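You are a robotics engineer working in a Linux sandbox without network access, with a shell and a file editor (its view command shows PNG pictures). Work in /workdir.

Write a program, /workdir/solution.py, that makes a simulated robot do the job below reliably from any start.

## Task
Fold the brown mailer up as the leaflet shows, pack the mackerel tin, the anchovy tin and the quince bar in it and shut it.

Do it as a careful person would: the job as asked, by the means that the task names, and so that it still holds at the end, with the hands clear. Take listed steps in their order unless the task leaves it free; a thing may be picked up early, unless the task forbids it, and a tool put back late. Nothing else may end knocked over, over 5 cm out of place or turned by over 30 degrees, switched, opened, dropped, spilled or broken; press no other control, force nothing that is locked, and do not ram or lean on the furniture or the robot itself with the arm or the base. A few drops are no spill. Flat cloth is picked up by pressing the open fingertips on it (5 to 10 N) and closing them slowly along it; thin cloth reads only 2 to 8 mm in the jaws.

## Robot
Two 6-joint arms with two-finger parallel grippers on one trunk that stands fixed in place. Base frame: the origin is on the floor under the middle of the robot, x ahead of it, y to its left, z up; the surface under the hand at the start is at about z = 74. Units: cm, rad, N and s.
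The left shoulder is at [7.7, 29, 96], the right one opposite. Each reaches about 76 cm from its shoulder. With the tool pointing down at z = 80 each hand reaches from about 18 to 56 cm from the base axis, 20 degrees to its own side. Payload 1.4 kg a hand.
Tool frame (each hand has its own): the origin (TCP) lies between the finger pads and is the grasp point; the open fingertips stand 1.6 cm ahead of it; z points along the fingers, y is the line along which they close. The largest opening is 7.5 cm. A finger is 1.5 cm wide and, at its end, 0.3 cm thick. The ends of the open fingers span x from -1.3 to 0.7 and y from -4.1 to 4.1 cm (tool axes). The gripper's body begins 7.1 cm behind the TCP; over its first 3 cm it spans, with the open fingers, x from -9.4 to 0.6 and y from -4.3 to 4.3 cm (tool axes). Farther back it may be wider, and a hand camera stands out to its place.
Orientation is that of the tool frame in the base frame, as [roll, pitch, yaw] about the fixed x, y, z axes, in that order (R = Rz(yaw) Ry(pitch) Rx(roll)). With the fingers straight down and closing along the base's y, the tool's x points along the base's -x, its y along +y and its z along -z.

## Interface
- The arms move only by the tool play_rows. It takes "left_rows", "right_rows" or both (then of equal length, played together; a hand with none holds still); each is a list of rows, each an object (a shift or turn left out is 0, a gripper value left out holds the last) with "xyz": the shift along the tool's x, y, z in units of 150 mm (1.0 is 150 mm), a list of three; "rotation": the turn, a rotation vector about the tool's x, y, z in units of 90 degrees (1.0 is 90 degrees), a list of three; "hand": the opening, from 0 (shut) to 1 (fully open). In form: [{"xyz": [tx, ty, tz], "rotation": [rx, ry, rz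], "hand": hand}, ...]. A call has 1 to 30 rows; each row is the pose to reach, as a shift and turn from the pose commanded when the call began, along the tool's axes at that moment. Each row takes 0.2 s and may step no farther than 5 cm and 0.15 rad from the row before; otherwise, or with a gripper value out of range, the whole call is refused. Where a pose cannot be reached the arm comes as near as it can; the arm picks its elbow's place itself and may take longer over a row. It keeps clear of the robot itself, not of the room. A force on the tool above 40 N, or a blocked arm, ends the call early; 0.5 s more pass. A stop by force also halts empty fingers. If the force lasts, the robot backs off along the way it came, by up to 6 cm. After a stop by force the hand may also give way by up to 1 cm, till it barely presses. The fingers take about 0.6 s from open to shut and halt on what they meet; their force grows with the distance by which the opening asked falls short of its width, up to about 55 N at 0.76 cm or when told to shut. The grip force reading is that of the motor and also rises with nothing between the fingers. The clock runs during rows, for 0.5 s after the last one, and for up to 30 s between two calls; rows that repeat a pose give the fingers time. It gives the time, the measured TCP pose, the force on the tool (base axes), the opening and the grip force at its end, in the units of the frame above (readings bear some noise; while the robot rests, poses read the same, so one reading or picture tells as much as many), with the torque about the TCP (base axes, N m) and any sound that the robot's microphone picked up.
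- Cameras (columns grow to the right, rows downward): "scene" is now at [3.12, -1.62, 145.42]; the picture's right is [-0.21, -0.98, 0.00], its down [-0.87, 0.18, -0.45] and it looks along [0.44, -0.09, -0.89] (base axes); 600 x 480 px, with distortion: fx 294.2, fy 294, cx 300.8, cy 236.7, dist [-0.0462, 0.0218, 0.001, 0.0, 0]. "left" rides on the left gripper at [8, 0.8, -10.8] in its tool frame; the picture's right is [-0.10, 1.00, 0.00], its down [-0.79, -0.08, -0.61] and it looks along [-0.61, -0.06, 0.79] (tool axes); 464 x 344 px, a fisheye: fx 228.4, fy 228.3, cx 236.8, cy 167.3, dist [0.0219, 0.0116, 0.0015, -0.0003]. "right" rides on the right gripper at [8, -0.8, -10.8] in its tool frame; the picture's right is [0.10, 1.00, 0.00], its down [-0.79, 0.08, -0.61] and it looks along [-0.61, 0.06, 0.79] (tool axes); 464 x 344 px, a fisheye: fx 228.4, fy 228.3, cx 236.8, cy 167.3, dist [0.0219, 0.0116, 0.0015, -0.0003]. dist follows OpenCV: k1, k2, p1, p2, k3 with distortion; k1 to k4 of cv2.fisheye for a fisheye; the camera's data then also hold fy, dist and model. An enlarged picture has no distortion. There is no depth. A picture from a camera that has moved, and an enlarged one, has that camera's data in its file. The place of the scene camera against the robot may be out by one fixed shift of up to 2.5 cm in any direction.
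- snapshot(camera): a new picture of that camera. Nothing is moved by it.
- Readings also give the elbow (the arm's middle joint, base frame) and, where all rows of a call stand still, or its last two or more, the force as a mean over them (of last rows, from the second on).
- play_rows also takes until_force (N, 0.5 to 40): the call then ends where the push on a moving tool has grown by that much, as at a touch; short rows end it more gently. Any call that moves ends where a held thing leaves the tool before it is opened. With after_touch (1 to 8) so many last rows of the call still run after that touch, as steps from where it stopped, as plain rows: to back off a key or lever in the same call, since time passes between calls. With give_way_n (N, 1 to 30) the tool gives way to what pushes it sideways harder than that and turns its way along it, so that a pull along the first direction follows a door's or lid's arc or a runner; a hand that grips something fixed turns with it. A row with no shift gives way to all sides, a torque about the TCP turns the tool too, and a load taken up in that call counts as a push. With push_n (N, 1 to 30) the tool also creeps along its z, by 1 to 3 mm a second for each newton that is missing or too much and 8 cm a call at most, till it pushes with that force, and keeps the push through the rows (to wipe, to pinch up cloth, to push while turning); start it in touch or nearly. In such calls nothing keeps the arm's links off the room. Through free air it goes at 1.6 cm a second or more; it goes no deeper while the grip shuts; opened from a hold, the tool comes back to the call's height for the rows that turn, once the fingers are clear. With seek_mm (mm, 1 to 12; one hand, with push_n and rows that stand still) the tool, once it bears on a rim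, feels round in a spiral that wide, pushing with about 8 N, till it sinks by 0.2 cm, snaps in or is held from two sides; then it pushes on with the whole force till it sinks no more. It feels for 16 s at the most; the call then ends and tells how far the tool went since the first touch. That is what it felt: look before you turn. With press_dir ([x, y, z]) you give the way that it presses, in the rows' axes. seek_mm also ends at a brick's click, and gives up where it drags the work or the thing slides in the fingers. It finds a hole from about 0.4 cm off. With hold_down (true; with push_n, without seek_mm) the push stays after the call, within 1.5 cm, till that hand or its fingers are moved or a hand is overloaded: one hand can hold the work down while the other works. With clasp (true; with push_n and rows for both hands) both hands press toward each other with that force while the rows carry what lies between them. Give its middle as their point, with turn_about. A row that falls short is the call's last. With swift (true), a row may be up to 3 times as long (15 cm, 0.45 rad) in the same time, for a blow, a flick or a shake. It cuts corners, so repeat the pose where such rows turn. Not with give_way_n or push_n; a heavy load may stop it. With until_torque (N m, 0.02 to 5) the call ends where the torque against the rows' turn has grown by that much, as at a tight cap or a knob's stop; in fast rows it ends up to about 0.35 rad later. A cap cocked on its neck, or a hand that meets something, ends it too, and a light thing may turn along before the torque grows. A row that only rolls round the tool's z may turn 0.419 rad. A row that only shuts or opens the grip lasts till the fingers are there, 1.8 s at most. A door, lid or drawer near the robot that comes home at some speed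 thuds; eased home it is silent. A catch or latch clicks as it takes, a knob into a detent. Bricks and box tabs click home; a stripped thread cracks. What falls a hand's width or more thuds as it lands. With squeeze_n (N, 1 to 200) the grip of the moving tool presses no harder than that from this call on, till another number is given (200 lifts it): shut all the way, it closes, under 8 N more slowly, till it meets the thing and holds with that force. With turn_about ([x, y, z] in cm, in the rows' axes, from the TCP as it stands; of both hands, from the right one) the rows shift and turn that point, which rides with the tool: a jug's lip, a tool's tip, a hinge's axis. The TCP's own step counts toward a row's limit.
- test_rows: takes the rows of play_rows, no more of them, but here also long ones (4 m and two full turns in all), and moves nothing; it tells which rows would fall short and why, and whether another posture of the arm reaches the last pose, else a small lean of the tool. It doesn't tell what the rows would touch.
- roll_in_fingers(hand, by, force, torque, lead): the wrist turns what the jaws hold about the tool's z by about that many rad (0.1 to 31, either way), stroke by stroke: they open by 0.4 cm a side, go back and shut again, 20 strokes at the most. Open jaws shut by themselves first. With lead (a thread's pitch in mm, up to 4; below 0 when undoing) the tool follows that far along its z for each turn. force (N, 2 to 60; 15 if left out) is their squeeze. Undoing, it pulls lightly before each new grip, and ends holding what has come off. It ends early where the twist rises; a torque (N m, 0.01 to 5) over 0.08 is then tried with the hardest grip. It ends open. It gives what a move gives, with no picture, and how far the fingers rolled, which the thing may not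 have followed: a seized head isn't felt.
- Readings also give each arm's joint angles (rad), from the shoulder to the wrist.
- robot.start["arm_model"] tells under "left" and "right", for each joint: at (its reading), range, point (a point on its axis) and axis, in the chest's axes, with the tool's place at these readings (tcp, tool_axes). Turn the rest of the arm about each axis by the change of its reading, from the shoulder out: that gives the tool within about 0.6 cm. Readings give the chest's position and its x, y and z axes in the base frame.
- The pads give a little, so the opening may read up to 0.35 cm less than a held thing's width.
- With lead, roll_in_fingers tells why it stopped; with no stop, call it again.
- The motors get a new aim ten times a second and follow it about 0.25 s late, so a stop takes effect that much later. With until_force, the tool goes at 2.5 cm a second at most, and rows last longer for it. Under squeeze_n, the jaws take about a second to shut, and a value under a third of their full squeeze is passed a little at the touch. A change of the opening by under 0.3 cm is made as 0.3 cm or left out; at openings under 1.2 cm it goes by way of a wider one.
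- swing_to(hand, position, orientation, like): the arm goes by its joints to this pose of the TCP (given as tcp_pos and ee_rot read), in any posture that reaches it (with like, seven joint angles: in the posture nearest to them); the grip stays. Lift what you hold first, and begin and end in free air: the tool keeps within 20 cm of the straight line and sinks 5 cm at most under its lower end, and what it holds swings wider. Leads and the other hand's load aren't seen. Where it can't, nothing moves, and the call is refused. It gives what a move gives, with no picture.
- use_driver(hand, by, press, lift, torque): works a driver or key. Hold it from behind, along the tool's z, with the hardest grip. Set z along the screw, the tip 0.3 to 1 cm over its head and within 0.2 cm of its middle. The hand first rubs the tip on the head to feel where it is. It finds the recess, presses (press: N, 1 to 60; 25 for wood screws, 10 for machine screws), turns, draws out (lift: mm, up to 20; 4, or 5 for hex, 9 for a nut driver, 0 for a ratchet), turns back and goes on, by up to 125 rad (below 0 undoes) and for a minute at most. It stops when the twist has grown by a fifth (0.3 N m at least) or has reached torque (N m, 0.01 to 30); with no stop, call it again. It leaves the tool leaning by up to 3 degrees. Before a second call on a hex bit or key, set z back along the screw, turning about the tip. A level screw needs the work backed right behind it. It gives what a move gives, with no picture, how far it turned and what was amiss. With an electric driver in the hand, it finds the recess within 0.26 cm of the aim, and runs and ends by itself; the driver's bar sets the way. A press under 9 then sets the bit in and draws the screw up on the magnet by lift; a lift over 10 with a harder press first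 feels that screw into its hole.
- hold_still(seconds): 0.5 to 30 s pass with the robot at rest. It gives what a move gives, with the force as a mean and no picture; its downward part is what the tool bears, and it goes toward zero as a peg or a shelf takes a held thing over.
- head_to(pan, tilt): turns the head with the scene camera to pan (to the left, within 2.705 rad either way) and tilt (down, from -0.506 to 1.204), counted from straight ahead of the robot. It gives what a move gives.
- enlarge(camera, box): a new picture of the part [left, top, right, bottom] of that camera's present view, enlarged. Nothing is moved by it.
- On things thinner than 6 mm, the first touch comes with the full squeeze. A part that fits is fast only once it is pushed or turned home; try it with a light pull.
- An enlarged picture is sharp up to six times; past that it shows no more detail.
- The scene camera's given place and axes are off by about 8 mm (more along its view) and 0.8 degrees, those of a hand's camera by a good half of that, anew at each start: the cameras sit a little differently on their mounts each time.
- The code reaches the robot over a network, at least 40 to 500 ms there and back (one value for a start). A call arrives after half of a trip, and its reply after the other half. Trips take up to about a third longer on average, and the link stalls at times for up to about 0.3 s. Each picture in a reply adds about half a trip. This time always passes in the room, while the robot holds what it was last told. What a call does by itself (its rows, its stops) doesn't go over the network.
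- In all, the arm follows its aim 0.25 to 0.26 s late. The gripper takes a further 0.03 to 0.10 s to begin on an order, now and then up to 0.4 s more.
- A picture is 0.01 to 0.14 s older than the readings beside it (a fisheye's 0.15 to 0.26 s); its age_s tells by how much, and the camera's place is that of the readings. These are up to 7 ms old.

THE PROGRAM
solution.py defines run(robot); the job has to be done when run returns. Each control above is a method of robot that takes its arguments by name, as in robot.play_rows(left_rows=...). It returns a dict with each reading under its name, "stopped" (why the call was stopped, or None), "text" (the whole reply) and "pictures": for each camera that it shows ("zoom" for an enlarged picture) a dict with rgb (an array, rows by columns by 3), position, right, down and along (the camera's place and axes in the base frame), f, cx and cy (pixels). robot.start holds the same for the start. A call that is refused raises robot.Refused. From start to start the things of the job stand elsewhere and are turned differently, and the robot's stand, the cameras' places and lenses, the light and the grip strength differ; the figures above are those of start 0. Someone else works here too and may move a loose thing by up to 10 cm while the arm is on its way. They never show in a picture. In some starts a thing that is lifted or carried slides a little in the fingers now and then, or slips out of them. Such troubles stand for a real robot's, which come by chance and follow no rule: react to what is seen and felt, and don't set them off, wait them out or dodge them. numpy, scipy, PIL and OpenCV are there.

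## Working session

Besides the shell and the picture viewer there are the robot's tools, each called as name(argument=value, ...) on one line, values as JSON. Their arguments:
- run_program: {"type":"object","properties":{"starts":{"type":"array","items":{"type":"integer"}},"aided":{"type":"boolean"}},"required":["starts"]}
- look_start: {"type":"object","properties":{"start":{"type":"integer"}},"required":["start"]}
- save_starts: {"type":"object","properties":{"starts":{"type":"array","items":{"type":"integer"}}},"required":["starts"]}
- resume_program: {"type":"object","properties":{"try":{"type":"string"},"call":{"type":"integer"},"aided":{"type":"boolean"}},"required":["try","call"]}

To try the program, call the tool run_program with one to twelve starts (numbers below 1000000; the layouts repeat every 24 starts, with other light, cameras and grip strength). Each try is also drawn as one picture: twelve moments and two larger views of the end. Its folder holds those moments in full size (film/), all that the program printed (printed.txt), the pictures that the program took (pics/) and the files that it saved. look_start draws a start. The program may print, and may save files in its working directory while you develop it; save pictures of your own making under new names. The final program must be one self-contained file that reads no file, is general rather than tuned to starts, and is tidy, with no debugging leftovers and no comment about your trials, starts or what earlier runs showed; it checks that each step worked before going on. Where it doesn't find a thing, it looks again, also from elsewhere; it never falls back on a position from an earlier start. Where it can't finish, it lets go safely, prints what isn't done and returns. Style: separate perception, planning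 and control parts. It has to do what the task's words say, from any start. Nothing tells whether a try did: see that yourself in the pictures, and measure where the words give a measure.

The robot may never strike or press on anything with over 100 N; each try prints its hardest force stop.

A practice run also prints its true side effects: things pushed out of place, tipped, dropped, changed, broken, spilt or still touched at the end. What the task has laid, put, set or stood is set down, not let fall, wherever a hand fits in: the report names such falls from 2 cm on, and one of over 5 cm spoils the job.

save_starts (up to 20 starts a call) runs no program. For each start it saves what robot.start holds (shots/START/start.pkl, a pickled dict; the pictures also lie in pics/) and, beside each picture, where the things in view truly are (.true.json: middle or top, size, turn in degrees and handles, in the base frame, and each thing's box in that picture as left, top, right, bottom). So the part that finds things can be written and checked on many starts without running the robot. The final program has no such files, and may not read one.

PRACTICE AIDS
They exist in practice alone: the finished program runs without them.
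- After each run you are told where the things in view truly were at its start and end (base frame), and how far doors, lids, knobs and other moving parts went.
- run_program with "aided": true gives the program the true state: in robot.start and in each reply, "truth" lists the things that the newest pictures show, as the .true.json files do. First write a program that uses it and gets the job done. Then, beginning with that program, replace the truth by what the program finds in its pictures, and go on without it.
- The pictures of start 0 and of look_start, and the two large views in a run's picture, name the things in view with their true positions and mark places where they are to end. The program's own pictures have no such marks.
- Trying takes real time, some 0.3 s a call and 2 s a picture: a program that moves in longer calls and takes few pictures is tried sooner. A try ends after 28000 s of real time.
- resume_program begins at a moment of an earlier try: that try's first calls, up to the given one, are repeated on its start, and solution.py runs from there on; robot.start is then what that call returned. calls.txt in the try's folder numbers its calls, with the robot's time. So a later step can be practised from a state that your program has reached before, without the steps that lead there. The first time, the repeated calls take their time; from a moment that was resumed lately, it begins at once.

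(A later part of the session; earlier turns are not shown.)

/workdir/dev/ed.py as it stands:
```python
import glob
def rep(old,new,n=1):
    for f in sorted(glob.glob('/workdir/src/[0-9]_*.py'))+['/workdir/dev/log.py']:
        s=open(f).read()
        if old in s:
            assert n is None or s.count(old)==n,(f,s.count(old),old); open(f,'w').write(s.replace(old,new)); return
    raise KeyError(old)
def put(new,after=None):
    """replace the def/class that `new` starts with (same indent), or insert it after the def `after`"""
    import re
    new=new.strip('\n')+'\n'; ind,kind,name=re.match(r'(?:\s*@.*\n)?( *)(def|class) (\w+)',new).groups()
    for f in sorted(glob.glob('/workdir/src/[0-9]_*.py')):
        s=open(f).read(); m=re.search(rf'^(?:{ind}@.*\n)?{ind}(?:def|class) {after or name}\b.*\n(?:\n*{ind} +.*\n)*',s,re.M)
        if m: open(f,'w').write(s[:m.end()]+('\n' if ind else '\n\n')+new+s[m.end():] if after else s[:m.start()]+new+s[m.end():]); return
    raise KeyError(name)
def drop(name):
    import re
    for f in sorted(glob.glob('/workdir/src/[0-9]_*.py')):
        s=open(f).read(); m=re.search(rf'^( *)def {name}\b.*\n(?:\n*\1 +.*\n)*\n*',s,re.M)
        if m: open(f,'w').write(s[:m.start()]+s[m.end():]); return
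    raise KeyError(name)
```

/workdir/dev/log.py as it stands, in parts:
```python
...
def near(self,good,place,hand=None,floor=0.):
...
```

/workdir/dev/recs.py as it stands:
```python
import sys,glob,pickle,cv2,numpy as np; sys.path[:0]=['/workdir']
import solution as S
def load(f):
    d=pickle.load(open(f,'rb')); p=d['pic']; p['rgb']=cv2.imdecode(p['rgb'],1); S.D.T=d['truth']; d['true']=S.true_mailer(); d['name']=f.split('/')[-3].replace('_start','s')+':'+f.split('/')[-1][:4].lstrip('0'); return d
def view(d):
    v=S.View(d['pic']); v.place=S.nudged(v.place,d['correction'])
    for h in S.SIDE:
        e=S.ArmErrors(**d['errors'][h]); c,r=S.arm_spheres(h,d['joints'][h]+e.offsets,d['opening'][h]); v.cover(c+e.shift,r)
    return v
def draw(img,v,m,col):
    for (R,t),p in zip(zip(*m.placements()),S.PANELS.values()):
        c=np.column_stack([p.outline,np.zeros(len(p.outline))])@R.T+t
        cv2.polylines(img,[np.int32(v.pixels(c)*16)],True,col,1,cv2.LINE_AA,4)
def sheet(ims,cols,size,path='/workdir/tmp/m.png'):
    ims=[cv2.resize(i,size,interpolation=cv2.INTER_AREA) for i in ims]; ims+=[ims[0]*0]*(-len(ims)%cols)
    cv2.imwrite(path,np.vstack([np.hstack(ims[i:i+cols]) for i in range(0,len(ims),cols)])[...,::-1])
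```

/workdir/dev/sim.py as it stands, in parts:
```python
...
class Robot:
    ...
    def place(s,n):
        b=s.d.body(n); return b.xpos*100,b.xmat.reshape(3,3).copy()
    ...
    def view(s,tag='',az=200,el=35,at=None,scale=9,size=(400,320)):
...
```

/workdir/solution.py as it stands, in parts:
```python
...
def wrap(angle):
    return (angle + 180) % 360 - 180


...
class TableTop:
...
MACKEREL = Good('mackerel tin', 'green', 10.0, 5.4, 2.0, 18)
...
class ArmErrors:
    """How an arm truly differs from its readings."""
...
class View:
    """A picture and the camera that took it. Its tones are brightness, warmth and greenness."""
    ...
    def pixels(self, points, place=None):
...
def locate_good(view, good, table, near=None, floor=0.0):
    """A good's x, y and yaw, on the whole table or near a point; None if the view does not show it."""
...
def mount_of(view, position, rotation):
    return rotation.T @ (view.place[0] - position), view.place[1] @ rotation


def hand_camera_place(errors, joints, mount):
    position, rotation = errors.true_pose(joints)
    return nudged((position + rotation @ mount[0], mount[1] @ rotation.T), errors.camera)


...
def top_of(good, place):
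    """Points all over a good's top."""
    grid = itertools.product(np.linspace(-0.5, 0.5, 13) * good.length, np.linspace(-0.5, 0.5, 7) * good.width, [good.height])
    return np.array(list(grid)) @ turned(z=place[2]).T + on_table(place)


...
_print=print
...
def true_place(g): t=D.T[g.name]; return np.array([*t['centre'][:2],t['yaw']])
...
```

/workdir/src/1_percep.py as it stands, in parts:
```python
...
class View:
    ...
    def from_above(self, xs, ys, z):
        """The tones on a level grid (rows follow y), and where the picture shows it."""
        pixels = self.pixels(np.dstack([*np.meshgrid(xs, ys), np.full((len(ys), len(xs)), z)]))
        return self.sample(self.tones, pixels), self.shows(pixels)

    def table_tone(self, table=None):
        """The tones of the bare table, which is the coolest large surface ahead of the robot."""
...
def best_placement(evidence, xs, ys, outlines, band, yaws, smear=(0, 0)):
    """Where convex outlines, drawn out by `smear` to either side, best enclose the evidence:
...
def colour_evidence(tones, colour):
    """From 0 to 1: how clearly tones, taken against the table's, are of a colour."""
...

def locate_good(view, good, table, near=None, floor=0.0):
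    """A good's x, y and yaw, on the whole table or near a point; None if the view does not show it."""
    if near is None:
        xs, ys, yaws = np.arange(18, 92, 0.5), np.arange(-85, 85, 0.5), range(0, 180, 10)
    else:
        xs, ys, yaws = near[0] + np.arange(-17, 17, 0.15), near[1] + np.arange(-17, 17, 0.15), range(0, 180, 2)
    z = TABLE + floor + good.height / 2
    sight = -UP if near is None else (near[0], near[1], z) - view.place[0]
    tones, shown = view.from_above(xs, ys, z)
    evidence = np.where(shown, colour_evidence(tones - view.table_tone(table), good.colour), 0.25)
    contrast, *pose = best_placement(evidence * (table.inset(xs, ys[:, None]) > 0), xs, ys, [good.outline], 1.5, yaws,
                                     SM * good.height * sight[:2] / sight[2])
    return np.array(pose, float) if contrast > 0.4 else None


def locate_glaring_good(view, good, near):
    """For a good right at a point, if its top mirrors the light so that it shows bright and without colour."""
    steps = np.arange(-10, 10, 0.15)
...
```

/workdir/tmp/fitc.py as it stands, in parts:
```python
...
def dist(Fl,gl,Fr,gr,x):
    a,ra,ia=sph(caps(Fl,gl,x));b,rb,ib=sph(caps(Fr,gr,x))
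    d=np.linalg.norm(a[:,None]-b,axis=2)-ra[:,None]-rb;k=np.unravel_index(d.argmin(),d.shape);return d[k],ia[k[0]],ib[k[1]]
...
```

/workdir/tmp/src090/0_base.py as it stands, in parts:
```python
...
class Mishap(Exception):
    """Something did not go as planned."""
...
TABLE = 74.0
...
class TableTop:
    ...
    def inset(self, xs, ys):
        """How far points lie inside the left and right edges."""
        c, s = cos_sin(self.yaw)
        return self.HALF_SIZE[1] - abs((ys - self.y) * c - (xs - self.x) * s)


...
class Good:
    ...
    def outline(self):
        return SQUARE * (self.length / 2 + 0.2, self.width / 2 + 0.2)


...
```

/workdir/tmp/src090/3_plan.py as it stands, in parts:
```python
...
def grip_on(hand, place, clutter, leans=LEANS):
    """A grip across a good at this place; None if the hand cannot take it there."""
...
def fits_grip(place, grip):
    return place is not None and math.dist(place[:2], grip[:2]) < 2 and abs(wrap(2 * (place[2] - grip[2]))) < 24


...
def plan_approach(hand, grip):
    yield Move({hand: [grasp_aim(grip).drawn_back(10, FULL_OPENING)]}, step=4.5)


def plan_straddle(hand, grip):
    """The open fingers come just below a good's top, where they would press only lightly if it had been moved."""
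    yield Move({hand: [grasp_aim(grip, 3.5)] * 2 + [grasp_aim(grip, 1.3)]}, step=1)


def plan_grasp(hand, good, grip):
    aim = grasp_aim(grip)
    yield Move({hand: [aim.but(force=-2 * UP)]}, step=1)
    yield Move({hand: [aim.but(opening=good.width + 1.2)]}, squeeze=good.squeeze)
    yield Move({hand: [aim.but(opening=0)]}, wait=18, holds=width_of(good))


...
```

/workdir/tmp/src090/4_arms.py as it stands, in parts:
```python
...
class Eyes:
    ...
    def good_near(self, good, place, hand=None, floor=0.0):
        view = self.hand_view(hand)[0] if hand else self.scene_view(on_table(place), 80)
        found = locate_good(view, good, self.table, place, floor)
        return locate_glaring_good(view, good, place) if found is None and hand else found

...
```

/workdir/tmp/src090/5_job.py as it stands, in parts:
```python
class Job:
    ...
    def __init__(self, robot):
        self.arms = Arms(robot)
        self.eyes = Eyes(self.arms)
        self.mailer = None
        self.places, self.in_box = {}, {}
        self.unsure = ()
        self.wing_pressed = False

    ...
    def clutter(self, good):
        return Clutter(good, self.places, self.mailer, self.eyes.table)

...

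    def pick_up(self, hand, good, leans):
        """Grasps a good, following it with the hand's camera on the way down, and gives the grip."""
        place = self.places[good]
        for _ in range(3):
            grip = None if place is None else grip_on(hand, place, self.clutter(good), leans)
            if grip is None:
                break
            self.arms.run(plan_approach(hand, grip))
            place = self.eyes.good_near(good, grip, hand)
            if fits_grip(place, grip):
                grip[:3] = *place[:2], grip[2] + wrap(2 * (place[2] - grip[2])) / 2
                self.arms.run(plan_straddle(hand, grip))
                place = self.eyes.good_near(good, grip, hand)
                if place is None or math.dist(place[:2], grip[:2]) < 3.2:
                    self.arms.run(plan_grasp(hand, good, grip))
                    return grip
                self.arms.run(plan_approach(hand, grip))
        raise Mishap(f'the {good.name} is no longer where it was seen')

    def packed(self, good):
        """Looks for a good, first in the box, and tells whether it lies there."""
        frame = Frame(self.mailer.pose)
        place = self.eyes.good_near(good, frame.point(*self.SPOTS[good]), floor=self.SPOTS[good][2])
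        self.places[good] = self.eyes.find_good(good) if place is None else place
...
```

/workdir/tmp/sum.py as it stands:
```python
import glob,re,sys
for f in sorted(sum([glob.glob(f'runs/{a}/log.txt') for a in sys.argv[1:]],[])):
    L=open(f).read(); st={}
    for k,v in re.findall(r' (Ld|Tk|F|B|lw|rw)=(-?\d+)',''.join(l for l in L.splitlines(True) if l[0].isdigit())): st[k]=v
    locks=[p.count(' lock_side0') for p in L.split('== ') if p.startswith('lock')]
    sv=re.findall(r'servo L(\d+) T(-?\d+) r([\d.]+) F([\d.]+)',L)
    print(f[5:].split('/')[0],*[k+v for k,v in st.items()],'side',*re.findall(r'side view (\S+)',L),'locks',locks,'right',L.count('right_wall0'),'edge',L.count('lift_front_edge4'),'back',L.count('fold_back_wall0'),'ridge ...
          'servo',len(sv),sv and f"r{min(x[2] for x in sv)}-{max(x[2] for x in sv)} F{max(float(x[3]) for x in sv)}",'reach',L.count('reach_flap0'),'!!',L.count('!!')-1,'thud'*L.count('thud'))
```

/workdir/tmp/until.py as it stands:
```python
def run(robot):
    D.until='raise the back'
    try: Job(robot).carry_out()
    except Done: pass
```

run_program(starts=[81,88,95], aided=true)

```text
start 81: the program ran to its end; ended at 390 s after 305 calls; force stops 0; side effects: prize box front is still touched; picture: runs/094_start81/film.png
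truly, at the start (base frame, cm): brown mailer middle [51.2, -0.8, 74.1], turned 128.0 degrees; mackerel tin middle [74.0, 9.0, 75.0], turned -155.0 degrees; brown mailer inside top [50.9, -1.1, 74.3], turned 128.0 degrees; anchovy tin middle [46.6, 27.8, 74.9], turned 113.0 degrees; quince bar middle [52.6, -44.1, 74.9], turned 29.0 degrees; brown mailer right inner wall middle [38.6, 15.2, 74.1], turned to 0.0 degrees (shut 90.0, open 0.0); brown mailer right wall top middle [40.7, 12.5, 74.1], turned to 0.0 degrees (shut 90.0, open 0.0); brown mailer right back ear middle [35.9, 3.4, 74.1], turned to 0.0 degrees (shut 90.0, open 0.0); brown mailer right outer wall middle [42.9, 9.8, 74.1], turned to 0.0 degrees (shut 90.0, open 0.0); brown mailer lid middle [36.4, -12.6, 74.1], turned to -0.0 degrees (shut 90.0, open 0.0); brown mailer tuck flap middle [29.3, -18.1, 74.1], turned to -0.0 degrees (shut 90.0, open 0.0); brown mailer right lid wing middle [29.1, -3.6, 74.1], turned to 0.0 degrees (shut 90.0, open 0.0); brown mailer back wall middle [43.7, -6.7, 74.1], turned to -0.0 degrees (shut 90.0, open 0.0); brown mailer right front ear middle [50.7, 15.1, 74.1], turned to -0.0 degrees (shut 90.0, open 0.0); brown mailer left lid wing middle [43.4, -21.7, 74.1], turned to 0.0 degrees (shut 90.0, open 0.0); brown mailer left back ear middle [51.8, -16.8, 74.1], turned to 0.0 degrees (shut 90.0, open 0.0)
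truly, at the end (base frame, cm): brown mailer middle [37.9, 7.5, 74.6], turned -180.0 degrees; mackerel tin middle [53.5, 47.9, 75.0], turned -158.0 degrees; brown mailer inside top [37.9, 7.1, 74.8], turned -180.0 degrees; anchovy tin middle [50.9, 40.0, 74.9], turned -169.0 degrees; quince bar middle [52.6, -44.1, 74.9], turned 29.0 degrees; brown mailer front wall middle [38.0, 14.1, 77.9], turned to 83.8 degrees (shut 90.0, open 0.0); brown mailer right front ear middle [25.2, 14.7, 78.2], turned to -12.0 degrees (shut 90.0, open 0.0); brown mailer right outer wall middle [24.4, 7.5, 75.0], turned to -0.9 degrees (shut 90.0, open 0.0); brown mailer left front ear middle [50.8, 14.7, 77.4], turned to -12.0 degrees (shut 90.0, open 0.0); brown mailer back wall middle [38.0, -2.0, 75.1], turned to 13.0 degrees (shut 90.0, open 0.0); brown mailer right wall top middle [21.0, 7.5, 75.0], turned to -0.0 degrees (shut 90.0, open 0.0); brown mailer left outer wall middle [51.4, 7.5, 74.3], turned to 1.7 degrees (shut 90.0, open 0.0); brown mailer right back ear middle [25.1, -1.9, 75.5], turned to 0.1 degrees (shut 90.0, open 0.0); brown mailer right inner wall middle [17.5, 7.5, 75.1], turned to 0.0 degrees (shut 90.0, open 0.0); brown mailer left wall top middle [54.9, 7.5, 74.3], turned to -0.0 degrees (shut 90.0, open 0.0); brown mailer left back ear middle [50.8, -1.9, 74.7], turned to 1.2 degrees (shut 90.0, open 0.0)
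truly, parts that move: brown mailer right inner wall turns from 90 (shut) to 0 (open) degrees: 0 at the start, 0 to 0 on the way, 0 at the end; brown mailer right wall top turns from 90 (shut) to 0 (open) degrees: 0 at the start, 0 to 0 on the way, -0 at the end; brown mailer right back ear turns from 90 (shut) to 0 (open) degrees: 0 at the start, 0 to 0.1 on the way, 0.1 at the end; brown mailer right outer wall turns from 90 (shut) to 0 (open) degrees: 0 at the start, -0.9 to 2.2 on the way, -0.9 at the end; brown mailer lid turns from 90 (shut) to 0 (open) degrees: -0 at the start, -0 to 0.4 on the way, 0.3 at the end; brown mailer tuck flap turns from 90 (shut) to 0 (open) degrees: -0 at the start, -0 to -0 on the way, -0 at the end; brown mailer right lid wing turns from 90 (shut) to 0 (open) degrees: 0 at the start, 0 to 0.2 on the way, 0.2 at the end; brown mailer back wall turns from 90 (shut) to 0 (open) degrees: -0 at the start, -0 to 47.3 on the way, 13 at the end
142 Trying to lay the blank ready: the mackerel tin is no longer where it was seen.
160 Trying to lay the blank ready: the mackerel tin is no longer where it was seen.
178 Trying to lay the blank ready: the mackerel tin is no longer where it was seen.
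196 Trying to lay the blank ready: the mackerel tin is no longer where it was seen.
214 Trying to lay the blank ready: the mackerel tin is no longer where it was seen.

start 88: the program ran to its end; ended at 213 s after 180 calls; force stops 0; side effects: prize box front is still touched; picture: runs/094_start88/film.png
truly, at the start (base frame, cm): brown mailer middle [46.2, -7.2, 74.1], turned 74.0 degrees; mackerel tin middle [65.2, 44.6, 75.0], turned -81.0 degrees; brown mailer inside top [45.8, -7.1, 74.3], turned 74.0 degrees; anchovy tin middle [44.6, 27.7, 74.9], turned -33.0 degrees; quince bar middle [46.8, -36.6, 74.9], turned -74.0 degrees; brown mailer left back ear middle [33.6, -16.9, 74.1], turned to 0.0 degrees (shut 90.0, open 0.0); brown mailer left lid wing middle [24.7, -12.9, 74.1], turned to 0.0 degrees (shut 90.0, open 0.0); brown mailer back wall middle [37.1, -4.5, 74.1], turned to -0.0 degrees (shut 90.0, open 0.0); brown mailer right lid wing middle [31.2, 9.2, 74.1], turned to 0.0 degrees (shut 90.0, open 0.0); brown mailer lid middle [28.0, -1.9, 74.1], turned to -0.0 degrees (shut 90.0, open 0.0); brown mailer left outer wall middle [42.4, -20.2, 74.1], turned to 0.0 degrees (shut 90.0, open 0.0); brown mailer left wall top middle [41.5, -23.5, 74.1], turned to 0.0 degrees (shut 90.0, open 0.0); brown mailer left inner wall middle [40.5, -26.8, 74.1], turned to 0.0 degrees (shut 90.0, open 0.0); brown mailer right back ear middle [40.8, 7.8, 74.1], turned to 0.0 degrees (shut 90.0, open 0.0); brown mailer tuck flap middle [19.4, 0.6, 74.1], turned to -0.0 degrees (shut 90.0, open 0.0); brown mailer left front ear middle [51.7, -22.2, 74.1], turned to -0.0 degrees (shut 90.0, open 0.0)
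truly, at the end (base frame, cm): brown mailer middle [38.1, 6.8, 74.5], turned 180.0 degrees; mackerel tin middle [65.2, 44.6, 75.0], turned -81.0 degrees; brown mailer inside top [38.1, 6.4, 74.7], turned 180.0 degrees; anchovy tin middle [51.3, 39.9, 74.9], turned 13.0 degrees; quince bar middle [50.4, -38.4, 74.9], turned -12.0 degrees; brown mailer front wall middle [38.3, 13.4, 77.7], turned to 85.0 degrees (shut 90.0, open 0.0); brown mailer right front ear middle [25.5, 14.1, 78.0], turned to -12.5 degrees (shut 90.0, open 0.0); brown mailer right outer wall middle [24.6, 6.9, 75.0], turned to 0.0 degrees (shut 90.0, open 0.0); brown mailer left front ear middle [51.0, 13.9, 77.1], turned to -12.5 degrees (shut 90.0, open 0.0); brown mailer back wall middle [38.1, -2.7, 75.2], turned to 13.2 degrees (shut 90.0, open 0.0); brown mailer left outer wall middle [51.6, 6.7, 74.2], turned to 1.9 degrees (shut 90.0, open 0.0); brown mailer right wall top middle [21.1, 6.9, 75.1], turned to 0.3 degrees (shut 90.0, open 0.0); brown mailer right back ear middle [25.2, -2.5, 75.6], turned to 0.0 degrees (shut 90.0, open 0.0); brown mailer left wall top middle [55.1, 6.6, 74.2], turned to 0.1 degrees (shut 90.0, open 0.0); brown mailer right inner wall middle [17.7, 6.9, 75.3], turned to 0.1 degrees (shut 90.0, open 0.0); brown mailer left back ear middle [50.9, -2.7, 74.8], turned to 1.3 degrees (shut 90.0, open 0.0)
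truly, parts that move: brown mailer left back ear turns from 90 (shut) to 0 (open) degrees: 0 at the start, 0 to 1.3 on the way, 1.3 at the end; brown mailer left lid wing turns from 90 (shut) to 0 (open) degrees: 0 at the start, 0 to 0 on the way, 0 at the end; brown mailer back wall turns from 90 (shut) to 0 (open) degrees: -0 at the start, -0 to 47.5 on the way, 13.2 at the end; brown mailer right lid wing turns from 90 (shut) to 0 (open) degrees: 0 at the start, 0 to 0.1 on the way, 0.1 at the end; brown mailer lid turns from 90 (shut) to 0 (open) degrees: -0 at the start, -0 to 0.4 on the way, 0.3 at the end; brown mailer left outer wall turns from 90 (shut) to 0 (open) degrees: 0 at the start, 0 to 1.9 on the way, 1.9 at the end; brown mailer left wall top turns from 90 (shut) to 0 (open) degrees: 0 at the start, 0 to 0.1 on the way, 0.1 at the end; brown mailer left inner wall turns from 90 (shut) to 0 (open) degrees: 0 at the start, 0 to 0.1 on the way, 0.1 at the end

start 95: the program ran to its end; ended at 267 s after 171 calls; force stops 0; side effects: prize box front is still touched; picture: runs/094_start95/film.png
truly, at the start (base frame, cm): brown mailer middle [43.9, 2.1, 74.1], turned 170.0 degrees; mackerel tin middle [63.2, 33.2, 75.0], turned 96.0 degrees; brown mailer inside top [43.8, 1.7, 74.3], turned 170.0 degrees; anchovy tin middle [47.4, 36.6, 74.9], turned -20.0 degrees; quince bar middle [51.7, -30.6, 74.9], turned 93.0 degrees; brown mailer right back ear middle [29.5, -4.8, 74.1], turned to 0.0 degrees (shut 90.0, open 0.0); brown mailer right lid wing middle [29.1, -14.6, 74.1], turned to 0.0 degrees (shut 90.0, open 0.0); brown mailer right wall top middle [27.2, 5.2, 74.1], turned to 0.0 degrees (shut 90.0, open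 0.0); brown mailer right outer wall middle [30.6, 4.5, 74.1], turned to -0.0 degrees (shut 90.0, open 0.0); brown mailer right inner wall middle [23.8, 5.8, 74.1], turned to 0.0 degrees (shut 90.0, open 0.0); brown mailer back wall middle [42.2, -7.3, 74.1], turned to -0.0 degrees (shut 90.0, open 0.0); brown mailer lid middle [40.5, -16.5, 74.1], turned to 0.0 degrees (shut 90.0, open 0.0); brown mailer tuck flap middle [38.8, -25.4, 74.1], turned to -0.0 degrees (shut 90.0, open 0.0); brown mailer right front ear middle [32.9, 13.7, 74.1], turned to -0.0 degrees (shut 90.0, open 0.0); brown mailer left lid wing middle [51.8, -18.7, 74.1], turned to 0.0 degrees (shut 90.0, open 0.0); brown mailer front wall middle [45.6, 11.5, 74.1], turned to 0.0 degrees (shut 90.0, open 0.0)
truly, at the end (base frame, cm): brown mailer middle [38.0, 7.1, 74.7], turned -180.0 degrees; mackerel tin middle [63.2, 33.2, 75.0], turned 96.0 degrees; brown mailer inside top [38.0, 6.7, 74.8], turned -180.0 degrees; anchovy tin middle [51.1, 39.6, 74.9], turned 11.0 degrees; quince bar middle [50.7, -38.6, 74.9], turned 169.0 degrees; brown mailer front wall middle [38.1, 13.7, 78.0], turned to 83.7 degrees (shut 90.0, open 0.0); brown mailer right front ear middle [25.3, 14.3, 78.2], turned to -12.7 degrees (shut 90.0, open 0.0); brown mailer right outer wall middle [24.5, 7.0, 75.1], turned to 0.0 degrees (shut 90.0, open 0.0); brown mailer left front ear middle [50.9, 14.4, 77.4], turned to -12.7 degrees (shut 90.0, open 0.0); brown mailer back wall middle [38.1, -2.4, 75.2], turned to 15.2 degrees (shut 90.0, open 0.0); brown mailer right wall top middle [21.0, 7.0, 75.2], turned to -0.0 degrees (shut 90.0, open 0.0); brown mailer left outer wall middle [51.5, 7.1, 74.3], turned to 1.8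 degrees (shut 90.0, open 0.0); brown mailer right back ear middle [25.2, -2.3, 75.6], turned to 0.1 degrees (shut 90.0, open 0.0); brown mailer right inner wall middle [17.6, 6.9, 75.3], turned to -0.0 degrees (shut 90.0, open 0.0); brown mailer left wall top middle [55.0, 7.2, 74.3], turned to 0.0 degrees (shut 90.0, open 0.0); brown mailer left back ear middle [50.9, -2.2, 74.8], turned to 1.3 degrees (shut 90.0, open 0.0)
truly, parts that move: brown mailer right back ear turns from 90 (shut) to 0 (open) degrees: 0 at the start, 0 to 0.1 on the way, 0.1 at the end; brown mailer right lid wing turns from 90 (shut) to 0 (open) degrees: 0 at the start, 0 to 0.1 on the way, 0.1 at the end; brown mailer right wall top turns from 90 (shut) to 0 (open) degrees: 0 at the start, 0 to 0 on the way, -0 at the end; brown mailer right outer wall turns from 90 (shut) to 0 (open) degrees: -0 at the start, -0 to 1.7 on the way, 0 at the end; brown mailer right inner wall turns from 90 (shut) to 0 (open) degrees: 0 at the start, 0 to 0 on the way, -0 at the end; brown mailer back wall turns from 90 (shut) to 0 (open) degrees: -0 at the start, -0 to 53.3 on the way, 15.2 at the end; brown mailer lid turns from 90 (shut) to 0 (open) degrees: 0 at the start, 0 to 0.4 on the way, 0.4 at the end; brown mailer tuck flap turns from 90 (shut) to 0 (open) degrees: -0 at the start, -0 to -0 on the way, -0 at the end
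143 Trying to raise the front wall: the left fingers stand 0.0 cm apart, which does not fit the front wall.
```

```bash
cd /workdir && dev/lg 094_start81 128 250 120 | grep -v "^[0-9]* \(slide\|rest\)" | head -70; grep -A30 "== raise the front" runs/094_start95/log.txt | cut -c1-150; grep -A10 "== raise the front" runs/094_start88/log.txt | cut -c1-150; grep -h " cal " runs/094_*/log.txt
```

```text
   good m None err -0.2,-0.4,7.0
   good m left err 2.5,0.7,-1.0
   good m left err 0.3,0.1,7.0
   good m left err 2.1,1.4,-1.0
!! Trying to lay the blank ready: the mackerel tin is no longer where it was seen.
   good m None err -0.2,-0.4,7.0
   good a None err 0.0,-0.7,-1.0
   good m left err 2.5,0.9,-1.0
   good m left err 0.3,-0.1,-3.0
159 approach0 |l 13.7,-19.0,7.3 d0.5,0.1,-0.9
   good m left err 2.8,0.9,-1.0
!! Trying to lay the blank ready: the mackerel tin is no longer where it was seen.
   good m None err -0.2,-0.4,7.0
   good m left err 2.5,0.7,-1.0
   good m left err 0.3,-0.2,-3.0
177 approach0 |l 13.5,-19.1,7.2 d0.5,-0.1,-1.0
   good m left err 3.4,1.1,-1.0
!! Trying to lay the blank ready: the mackerel tin is no longer where it was seen.
   good m None err -0.2,-0.4,7.0
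   good m left err 2.2,1.3,-1.0
193 approach0 |l 12.8,-21.3,8.8 d-0.1,-0.0,0.6
   good m left err 0.5,-0.1,-3.0
195 approach0 |l 13.6,-19.2,7.3 d0.6,-0.1,-0.9
   good m left err 3.3,1.1,-1.0
!! Trying to lay the blank ready: the mackerel tin is no longer where it was seen.
   good m None err -0.0,-0.4,7.0
   good a None err 0.0,-0.7,-1.0
   good m left err 2.5,0.7,-1.0
211 approach0 |l 12.1,-21.1,8.8 d-0.1,0.1,0.6
   good m left err 0.3,0.1,7.0
   good m left err 2.1,1.4,-1.0
!! Trying to lay the blank ready: the mackerel tin is no longer where it was seen.
   good m None err -0.2,-0.4,7.0
   good m left err -0.2,-0.3,-1.0
229 straddle0 |l 11.7,-24.6,2.6 d-0.3,-0.1,0.9
   good m left err -1.9,-1.3,7.0
234 carry0 m:62.5,24.1,3.3,-151 |l 12.6,-23.8,3.0 d0.7,0.7,-1.9 w5.4
235 carry1 m:53.2,47.7,3.9,-158 |l 37.2,-31.0,3.6 d0.2,0.9,-1.3 w5.4
236 set_down0 m:53.5,47.9,1.0,-158 |l 37.2,-31.3,0.5 w5.4
237 set_down1 |l 37.2,-31.3,2.3 d0.1,0.6,-1.0 w6.3
   good m None err 0.1,-0.6,-2.0
== raise the front wall (call 134, 170s)
135 lift_front_edge0 |r 4.2,9.3,2.7 d-0.5,-0.2,0.7 
136 lift_front_edge1 |r 4.9,10.5,-0.1 d0.3,1.0,-0.4 
137 lift_front_edge2 |l 4.5,-14.3,1.6 
138 lift_front_edge3 |l 5.1,-14.3,0.1 
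139 lift_front_edge4 |l 5.0,-12.7,0.1 |r 5.0,10.3,-0.0 d0.3,0.9,-0.3 
140 lift_front_edge5 box 41.3,12.0,176 z0.1 t2 |l 5.5,-3.0,14.1 d0.8,1.8,-1.3 
141 lift_front_edge6 |l 5.0,-6.1,16.8 d0.3,0.1,-0.6 |r 5.1,10.5,-0.1 d0.4,1.0,-0.4 
142 take_front_edge0 |l 2.4,-9.8,2.5 
143 take_front_edge1 |l 2.3,-9.0,3.5 
!! Trying to raise the front wall: the left fingers stand 0.0 cm apart, which does not fit the front wall.
152 lift_front_edge0 box 41.3,12.0,176 |r 3.1,9.7,2.4 d-0.5,0.1,0.4 
153 lift_front_edge1 box 41.3,12.0,176 z0.2 t2 |r 3.8,10.6,-0.1 d0.2,1.0,-0.4 
154 lift_front_edge2 |l 3.7,-14.2,1.7 
155 lift_front_edge3 |l 4.3,-14.3,0.1 
156 lift_front_edge4 |l 4.3,-12.6,0.1 |r 3.7,10.5,-0.1 d0.1,0.9,-0.4 
157 lift_front_edge5 box 41.1,9.4,176 z5.1 t54 F=6 B=53 |l 4.4,-6.5,13.8 d0.6,0.9,-1.6 
158 lift_front_edge6 box 41.3,11.8,177 z1.5 t14 F=1 B=0 |l 3.8,-6.4,16.8 d0.1,0.1,-0.6 |r 4.0,10.4,-0.2 d0.2,1.1,-0.5 
159 take_front_edge0 |l 2.2,-9.9,2.7 
160 take_front_edge1 box 41.3,11.8,177 z1.9 t17 F=16 |l 2.2,-8.1,4.5 d0.1,1.2,1.3 w0.74 
161 take_front_edge2 |r 3.8,11.7,6.2 
162 take_front_edge3 |r 11.6,54.5,19.9 
163 take_front_edge4 box 41.6,12.5,177 z1.0 t9 F=48 B=8 |l 2.2,-8.6,5.2 w0.23 
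165 fold_front_wall0 box 41.7,13.1,176 z0.6 t6 B=12 |l 2.3,-8.8,4.6 w0.21 
166 fold_front_wall1 box 38.0,18.7,175 F=134 B=17 |l 2.2,-3.8,3.3 w0.21 
167 fold_front_wall2 F=150 B=11 lfe=-30 rfe=-30 |l 2.3,-2.8,1.9 d0.2,0.5,-0.4 w0.23 
168 fold_front_wall3 box 40.5,14.4,176 z0.4 t2 F=85 lfe=-13 rfe=-13 |l 2.0,-7.1,4.7 w0.21 
170 slide_box0 box 38.0,7.1,-180 z0.5 t2 |l 2.0,-6.8,4.8 d-0.3,-0.2,-0.5 w0.21 
== raise the front wall (call 160, 162s)
161 lift_front_edge0 |r 4.7,9.1,2.7 d-0.4,-0.1,0.7 
162 lift_front_edge1 |r 5.5,10.2,-0.1 d0.4,0.9,-0.4 
163 lift_front_edge2 |l 4.7,-14.3,1.7 d-0.3,0.0,0.5 
164 lift_front_edge3 |l 5.2,-14.3,0.0 
165 lift_front_edge4 |l 5.2,-12.6,0.0 |r 5.5,9.9,-0.0 d0.4,0.7,-0.3 
166 lift_front_edge5 box 41.8,10.2,175 z4.8 t48 F=6 |l 5.3,-8.0,14.7 d0.2,-0.9,-0.7 
167 lift_front_edge6 box 41.9,12.3,176 z1.0 t10 F=1 |l 5.2,-6.5,16.9 |r 5.5,10.1,-0.1 d0.5,0.8,-0.4 
168 take_front_edge0 box 41.9,12.2,176 z1.5 t14 |l 2.6,-10.4,2.7 
169 take_front_edge1 F=19 |l 2.9,-8.8,4.3 d0.2,0.7,1.1 w0.71 
170 take_front_edge2 |r 5.1,11.7,6.3 
   cal 51.37,-1.18,128.20 51.20,-0.80,128.00 0.1,0.2,0.0,1.5,0.7,-0.7 0.7,-0.3,0.1 0.3,0.1,-0.1,-2.7,1.4,-0.8 -1.3,-0.3,0.3 1.5,1.0,0.7,-1.0,0.5,-0.0 63.5,-3.0,-2.0
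   cal 46.25,-7.02,73.93 46.20,-7.20,74.00 -0.0,0.3,0.5,0.9,0.4,0.1 0.5,0.1,0.3 -0.1,-0.1,-0.2,3.3,-0.1,-2.4 1.2,0.2,-0.4 0.8,0.6,1.2,-0.2,-0.3,1.2 58.0,7.0,-2.0
   cal 44.10,2.15,169.65 43.90,2.10,170.00 -0.3,-0.2,0.4,-2.8,0.1,-2.3 -1.1,0.0,0.3 -0.5,0.3,0.1,-0.3,-0.7,0.7 0.0,0.0,0.2 -0.8,-1.5,2.1,-0.8,0.9,-0.6 59.0,-0.5,3.0
```

```bash
cd /workdir && cat > tmp/h5.py <<'EOF'
from recs import *
from solution import *
T=TableTop(63.5,-3,-2); ims=[]
for f in sorted(glob.glob('runs/094_start81/rec/*good.pkl')):
    d=load(f); h=d['hand']
    if not h or d['good'][0]!='m': continue
    v=View(d['pic']); mount=mount_of(v,*d['read'][h]); v.place=hand_camera_place(ArmErrors(**d['errors'][h]),d['joints'][h],mount); out=[]
    for sm in (0,0.22,0.4):
        S.SM=sm; e=locate_good(v,MACKEREL,T,d['near'])-true_place(MACKEREL); e[2]=wrap(2*e[2])/2; out.append(e)
    S._print(d['name'],*out,v.place[0],d['near'],d['pic'].get('age_s'))
    if len(ims)<3:
        im=d['pic']['rgb'].copy()
        for p in v.pixels(top_of(MACKEREL,true_place(MACKEREL))): cv2.circle(im,(int(p[0]),int(p[1])),1,(255,0,255),-1)
        ims.append(im[:200,120:360])
sheet(ims,3,(400,333))
EOF
./py tmp/h5.py
```

```text
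094s81:138 [ 2.5   0.75 -1.  ] [0.55 0.15 5.  ] [0.7 0.3 5. ] [46.3  12.51 87.99] [ 63.15  23.6  216.    38.  ] 0.221
094s81:140 [0.35 0.1  7.  ] [ 0.8   0.25 -3.  ] [ 0.65 -0.05 -3.  ] [47.37 16.04 87.87] [ 65.8   24.75 208.    38.  ] 0.22
094s81:142 [ 2.1  1.4 -1. ] [0.75 0.2  5.  ] [0.75 0.2  5.  ] [46.83 13.03 87.91] [ 63.65  24.1  216.    38.  ] 0.229
094s81:156 [ 2.5  0.9 -1. ] [0.7  0.15 5.  ] [0.85 0.3  3.  ] [46.15 12.65 87.97] [ 63.15  23.6  216.    38.  ] 0.233
094s81:158 [ 0.35 -0.05 -3.  ] [ 0.8   0.25 -3.  ] [ 0.65 -0.05 -3.  ] [47.32 16.18 87.94] [ 65.8  24.9 208.   38. ] 0.226
094s81:160 [ 2.85  0.95 -1.  ] [ 1.2 -0.1 -5. ] [ 1.2 -0.1 -5. ] [45.01 16.11 86.92] [ 63.65  23.95 206.    38.  ] 0.221
094s81:174 [ 2.5   0.75 -1.  ] [0.7  0.15 5.  ] [0.7  0.15 5.  ] [46.19 12.54 87.97] [ 63.15  23.6  216.    38.  ] 0.228
094s81:176 [ 0.35 -0.2  -3.  ] [ 0.95  0.1  -3.  ] [ 0.8  -0.05 -3.  ] [47.5  15.98 88.  ] [ 65.8   24.75 208.    38.  ] 0.234
094s81:178 [ 3.45  1.1  -1.  ] [ 1.8   0.05 -5.  ] [ 1.95  0.05 -5.  ] [45.2  16.05 87.01] [ 63.65  23.8  206.    38.  ] 0.223
094s81:192 [ 2.2   1.35 -1.  ] [0.7 0.3 5. ] [0.7 0.3 5. ] [46.2  12.49 88.06] [ 63.15  23.6  216.    38.  ] 0.233
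094s81:194 [ 0.5  -0.05 -3.  ] [ 0.8  0.1 -3. ] [ 0.65  0.1  -3.  ] [47.38 16.46 87.97] [ 65.5   25.35 208.    38.  ] 0.222
094s81:196 [ 3.3  1.1 -1. ] [ 1.5 -0.1 -3. ] [ 1.8   0.05 -5.  ] [45.2  16.1  87.03] [ 63.8   23.95 206.    38.  ] 0.23
094s81:210 [ 2.5   0.75 -1.  ] [0.55 0.15 5.  ] [0.7 0.3 5. ] [46.28 12.53 87.96] [ 63.3  23.6 216.   38. ] 0.244
094s81:212 [0.35 0.1  7.  ] [ 0.8   0.25 -3.  ] [ 0.65  0.1  -3.  ] [47.56 15.92 88.02] [ 65.8   24.75 208.    38.  ] 0.217
094s81:214 [ 2.1  1.4 -1. ] [0.6 0.2 5. ] [0.75 0.35 5.  ] [46.81 13.12 87.91] [ 63.65  24.1  216.    38.  ] 0.226
094s81:228 [-0.2 -0.3 -1. ] [0.55 0.15 5.  ] [0.7 0.3 5. ] [46.22 12.54 88.01] [ 63.15  23.6  216.    38.  ] 0.226Traceback (most recent call last):
  File "/workdir/tmp/h5.py", line 9, in <module>
    S.SM=sm; e=locate_good(v,MACKEREL,T,d['near'])-true_place(MACKEREL); e[2]=wrap(2*e[2])/2; out.append(e)
               ~~~~~~~~~~~~~~~~~~~~~~~~~~~~~~~~~~~^~~~~~~~~~~~~~~~~~~~~
TypeError: unsupported operand type(s) for -: 'NoneType' and 'float'
```

View /workdir/tmp/m.png

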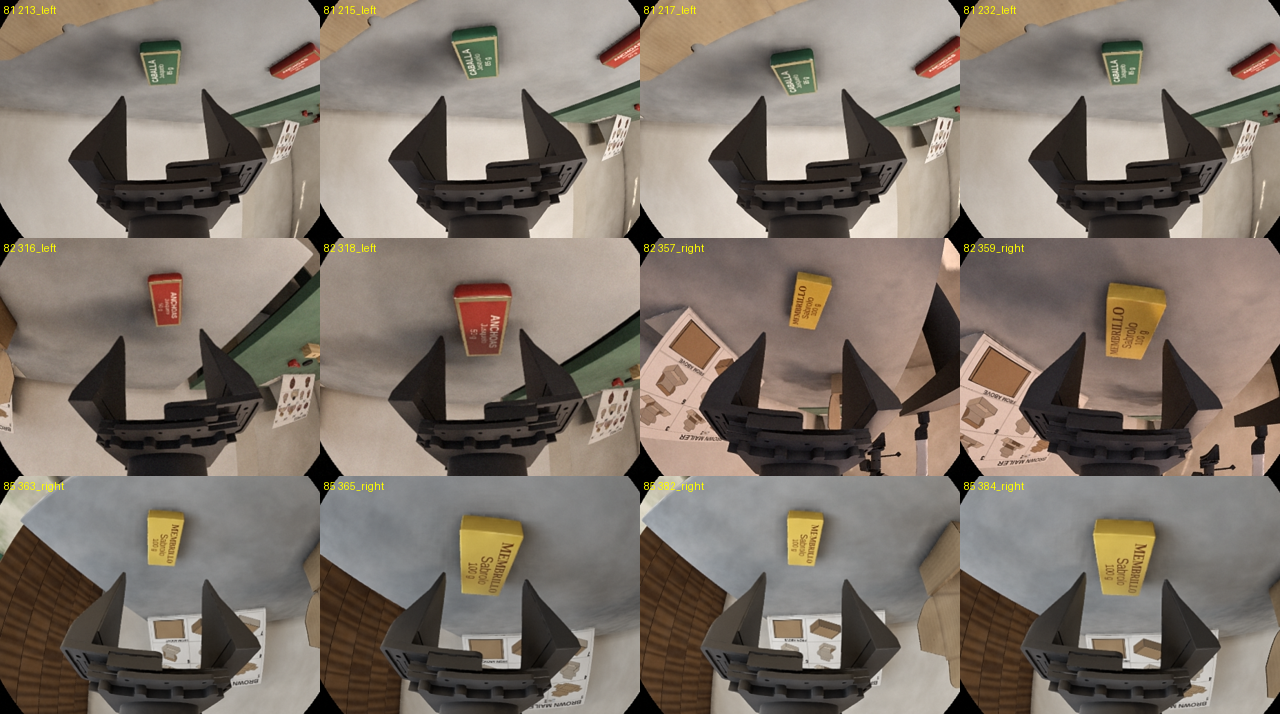

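```bash
cd /workdir && ./py - <<'EOF'
from ed import *
rep("\nSM=0.0\n","\n")
put('''
def locate_good(view, good, table, near=None, floor=0.0):
    """A good's x, y and yaw, on the whole table or near a point; None if the view does not show it."""
    z, sides = TABLE + floor + good.height / 2, np.zeros(2)
    if near is None:
        xs, ys, yaws = np.arange(18, 92, 0.5), np.arange(-85, 85, 0.5), range(0, 180, 10)
    else:
        xs, ys, yaws = near[0] + np.arange(-17, 17, 0.15), near[1] + np.arange(-17, 17, 0.15), range(0, 180, 2)
        if view.fisheye:
            # A hand's camera is so low that a good's sides add much to its outline.
            sides = 0.25 * good.height * (near[:2] - view.place[0][:2]) / (view.place[0][2] - z)
    tones, shown = view.from_above(xs, ys, z)
    evidence = np.where(shown, colour_evidence(tones - view.table_tone(table), good.colour), 0.25)
    evidence *= table.inset(xs, ys[:, None]) > 0
    contrast, *pose = best_placement(evidence, xs, ys, [good.outline], 1.5, yaws, sides)
    return np.array(pose, float) if contrast > 0.4 else None
''')
put('''
    def pick_up(self, hand, good, leans):
        """Grasps a good, following it with the hand's camera on the way down, and gives the grip.
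        That camera is overruled where it has missed the good before and the head's camera still shows it."""
        place, missed_at = self.places[good], self.missed.pop(good, None)
        overruled = missed_at is not None and fits_grip(place, missed_at)
        for _ in range(3):
            grip = None if place is None else grip_on(hand, place, self.clutter(good), leans)
            if grip is None:
                break
            self.arms.run(plan_approach(hand, grip))
            place = place if overruled else self.eyes.good_near(good, grip, hand)
            if fits_grip(place, grip):
                grip[:3] = *place[:2], grip[2] + wrap(2 * (place[2] - grip[2])) / 2
                self.arms.run(plan_straddle(hand, grip))
                place = None if overruled else self.eyes.good_near(good, grip, hand)
                if place is None or math.dist(place[:2], grip[:2]) < 3.2:
                    self.arms.run(plan_grasp(hand, good, grip))
                    return grip
                self.arms.run(plan_approach(hand, grip))
        self.missed[good] = self.places[good]
        raise Mishap(f'the {good.name} is no longer where it was seen')
''')
rep("        self.places, self.in_box = {}, {}\n","        self.places, self.missed, self.in_box = {}, {}, {}\n")
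EOF
python3 tmp/sum.py '08[5-9]_*' '090_*' | awk '{for(i=1;i<=NF;i++) if($i=="edge") printf "%s:%s ", $1,$(i+1)}'; echo
```

```text
085_start28:3 085_start29:1 085_start33:1 085_start40:2 085_start47:2 086_start50:1 086_start55:2 086_start61:2 086_start66:1 087_start50:0 088_start24:1 088_start25:2 088_start27:2 088_start30:1 089_start32:2 089_start35:1 089_start36:1 089_start38:1 089_start39:1 089_start41:1 089_start43:1 089_start44:2 089_start45:1 089_start46:0 089_start52:1 089_start53:1 090_start32:2 090_start35:1 090_start38:1 090_start39:1 090_start41:1 090_start44:1 090_start46:1 090_start53:1 
```

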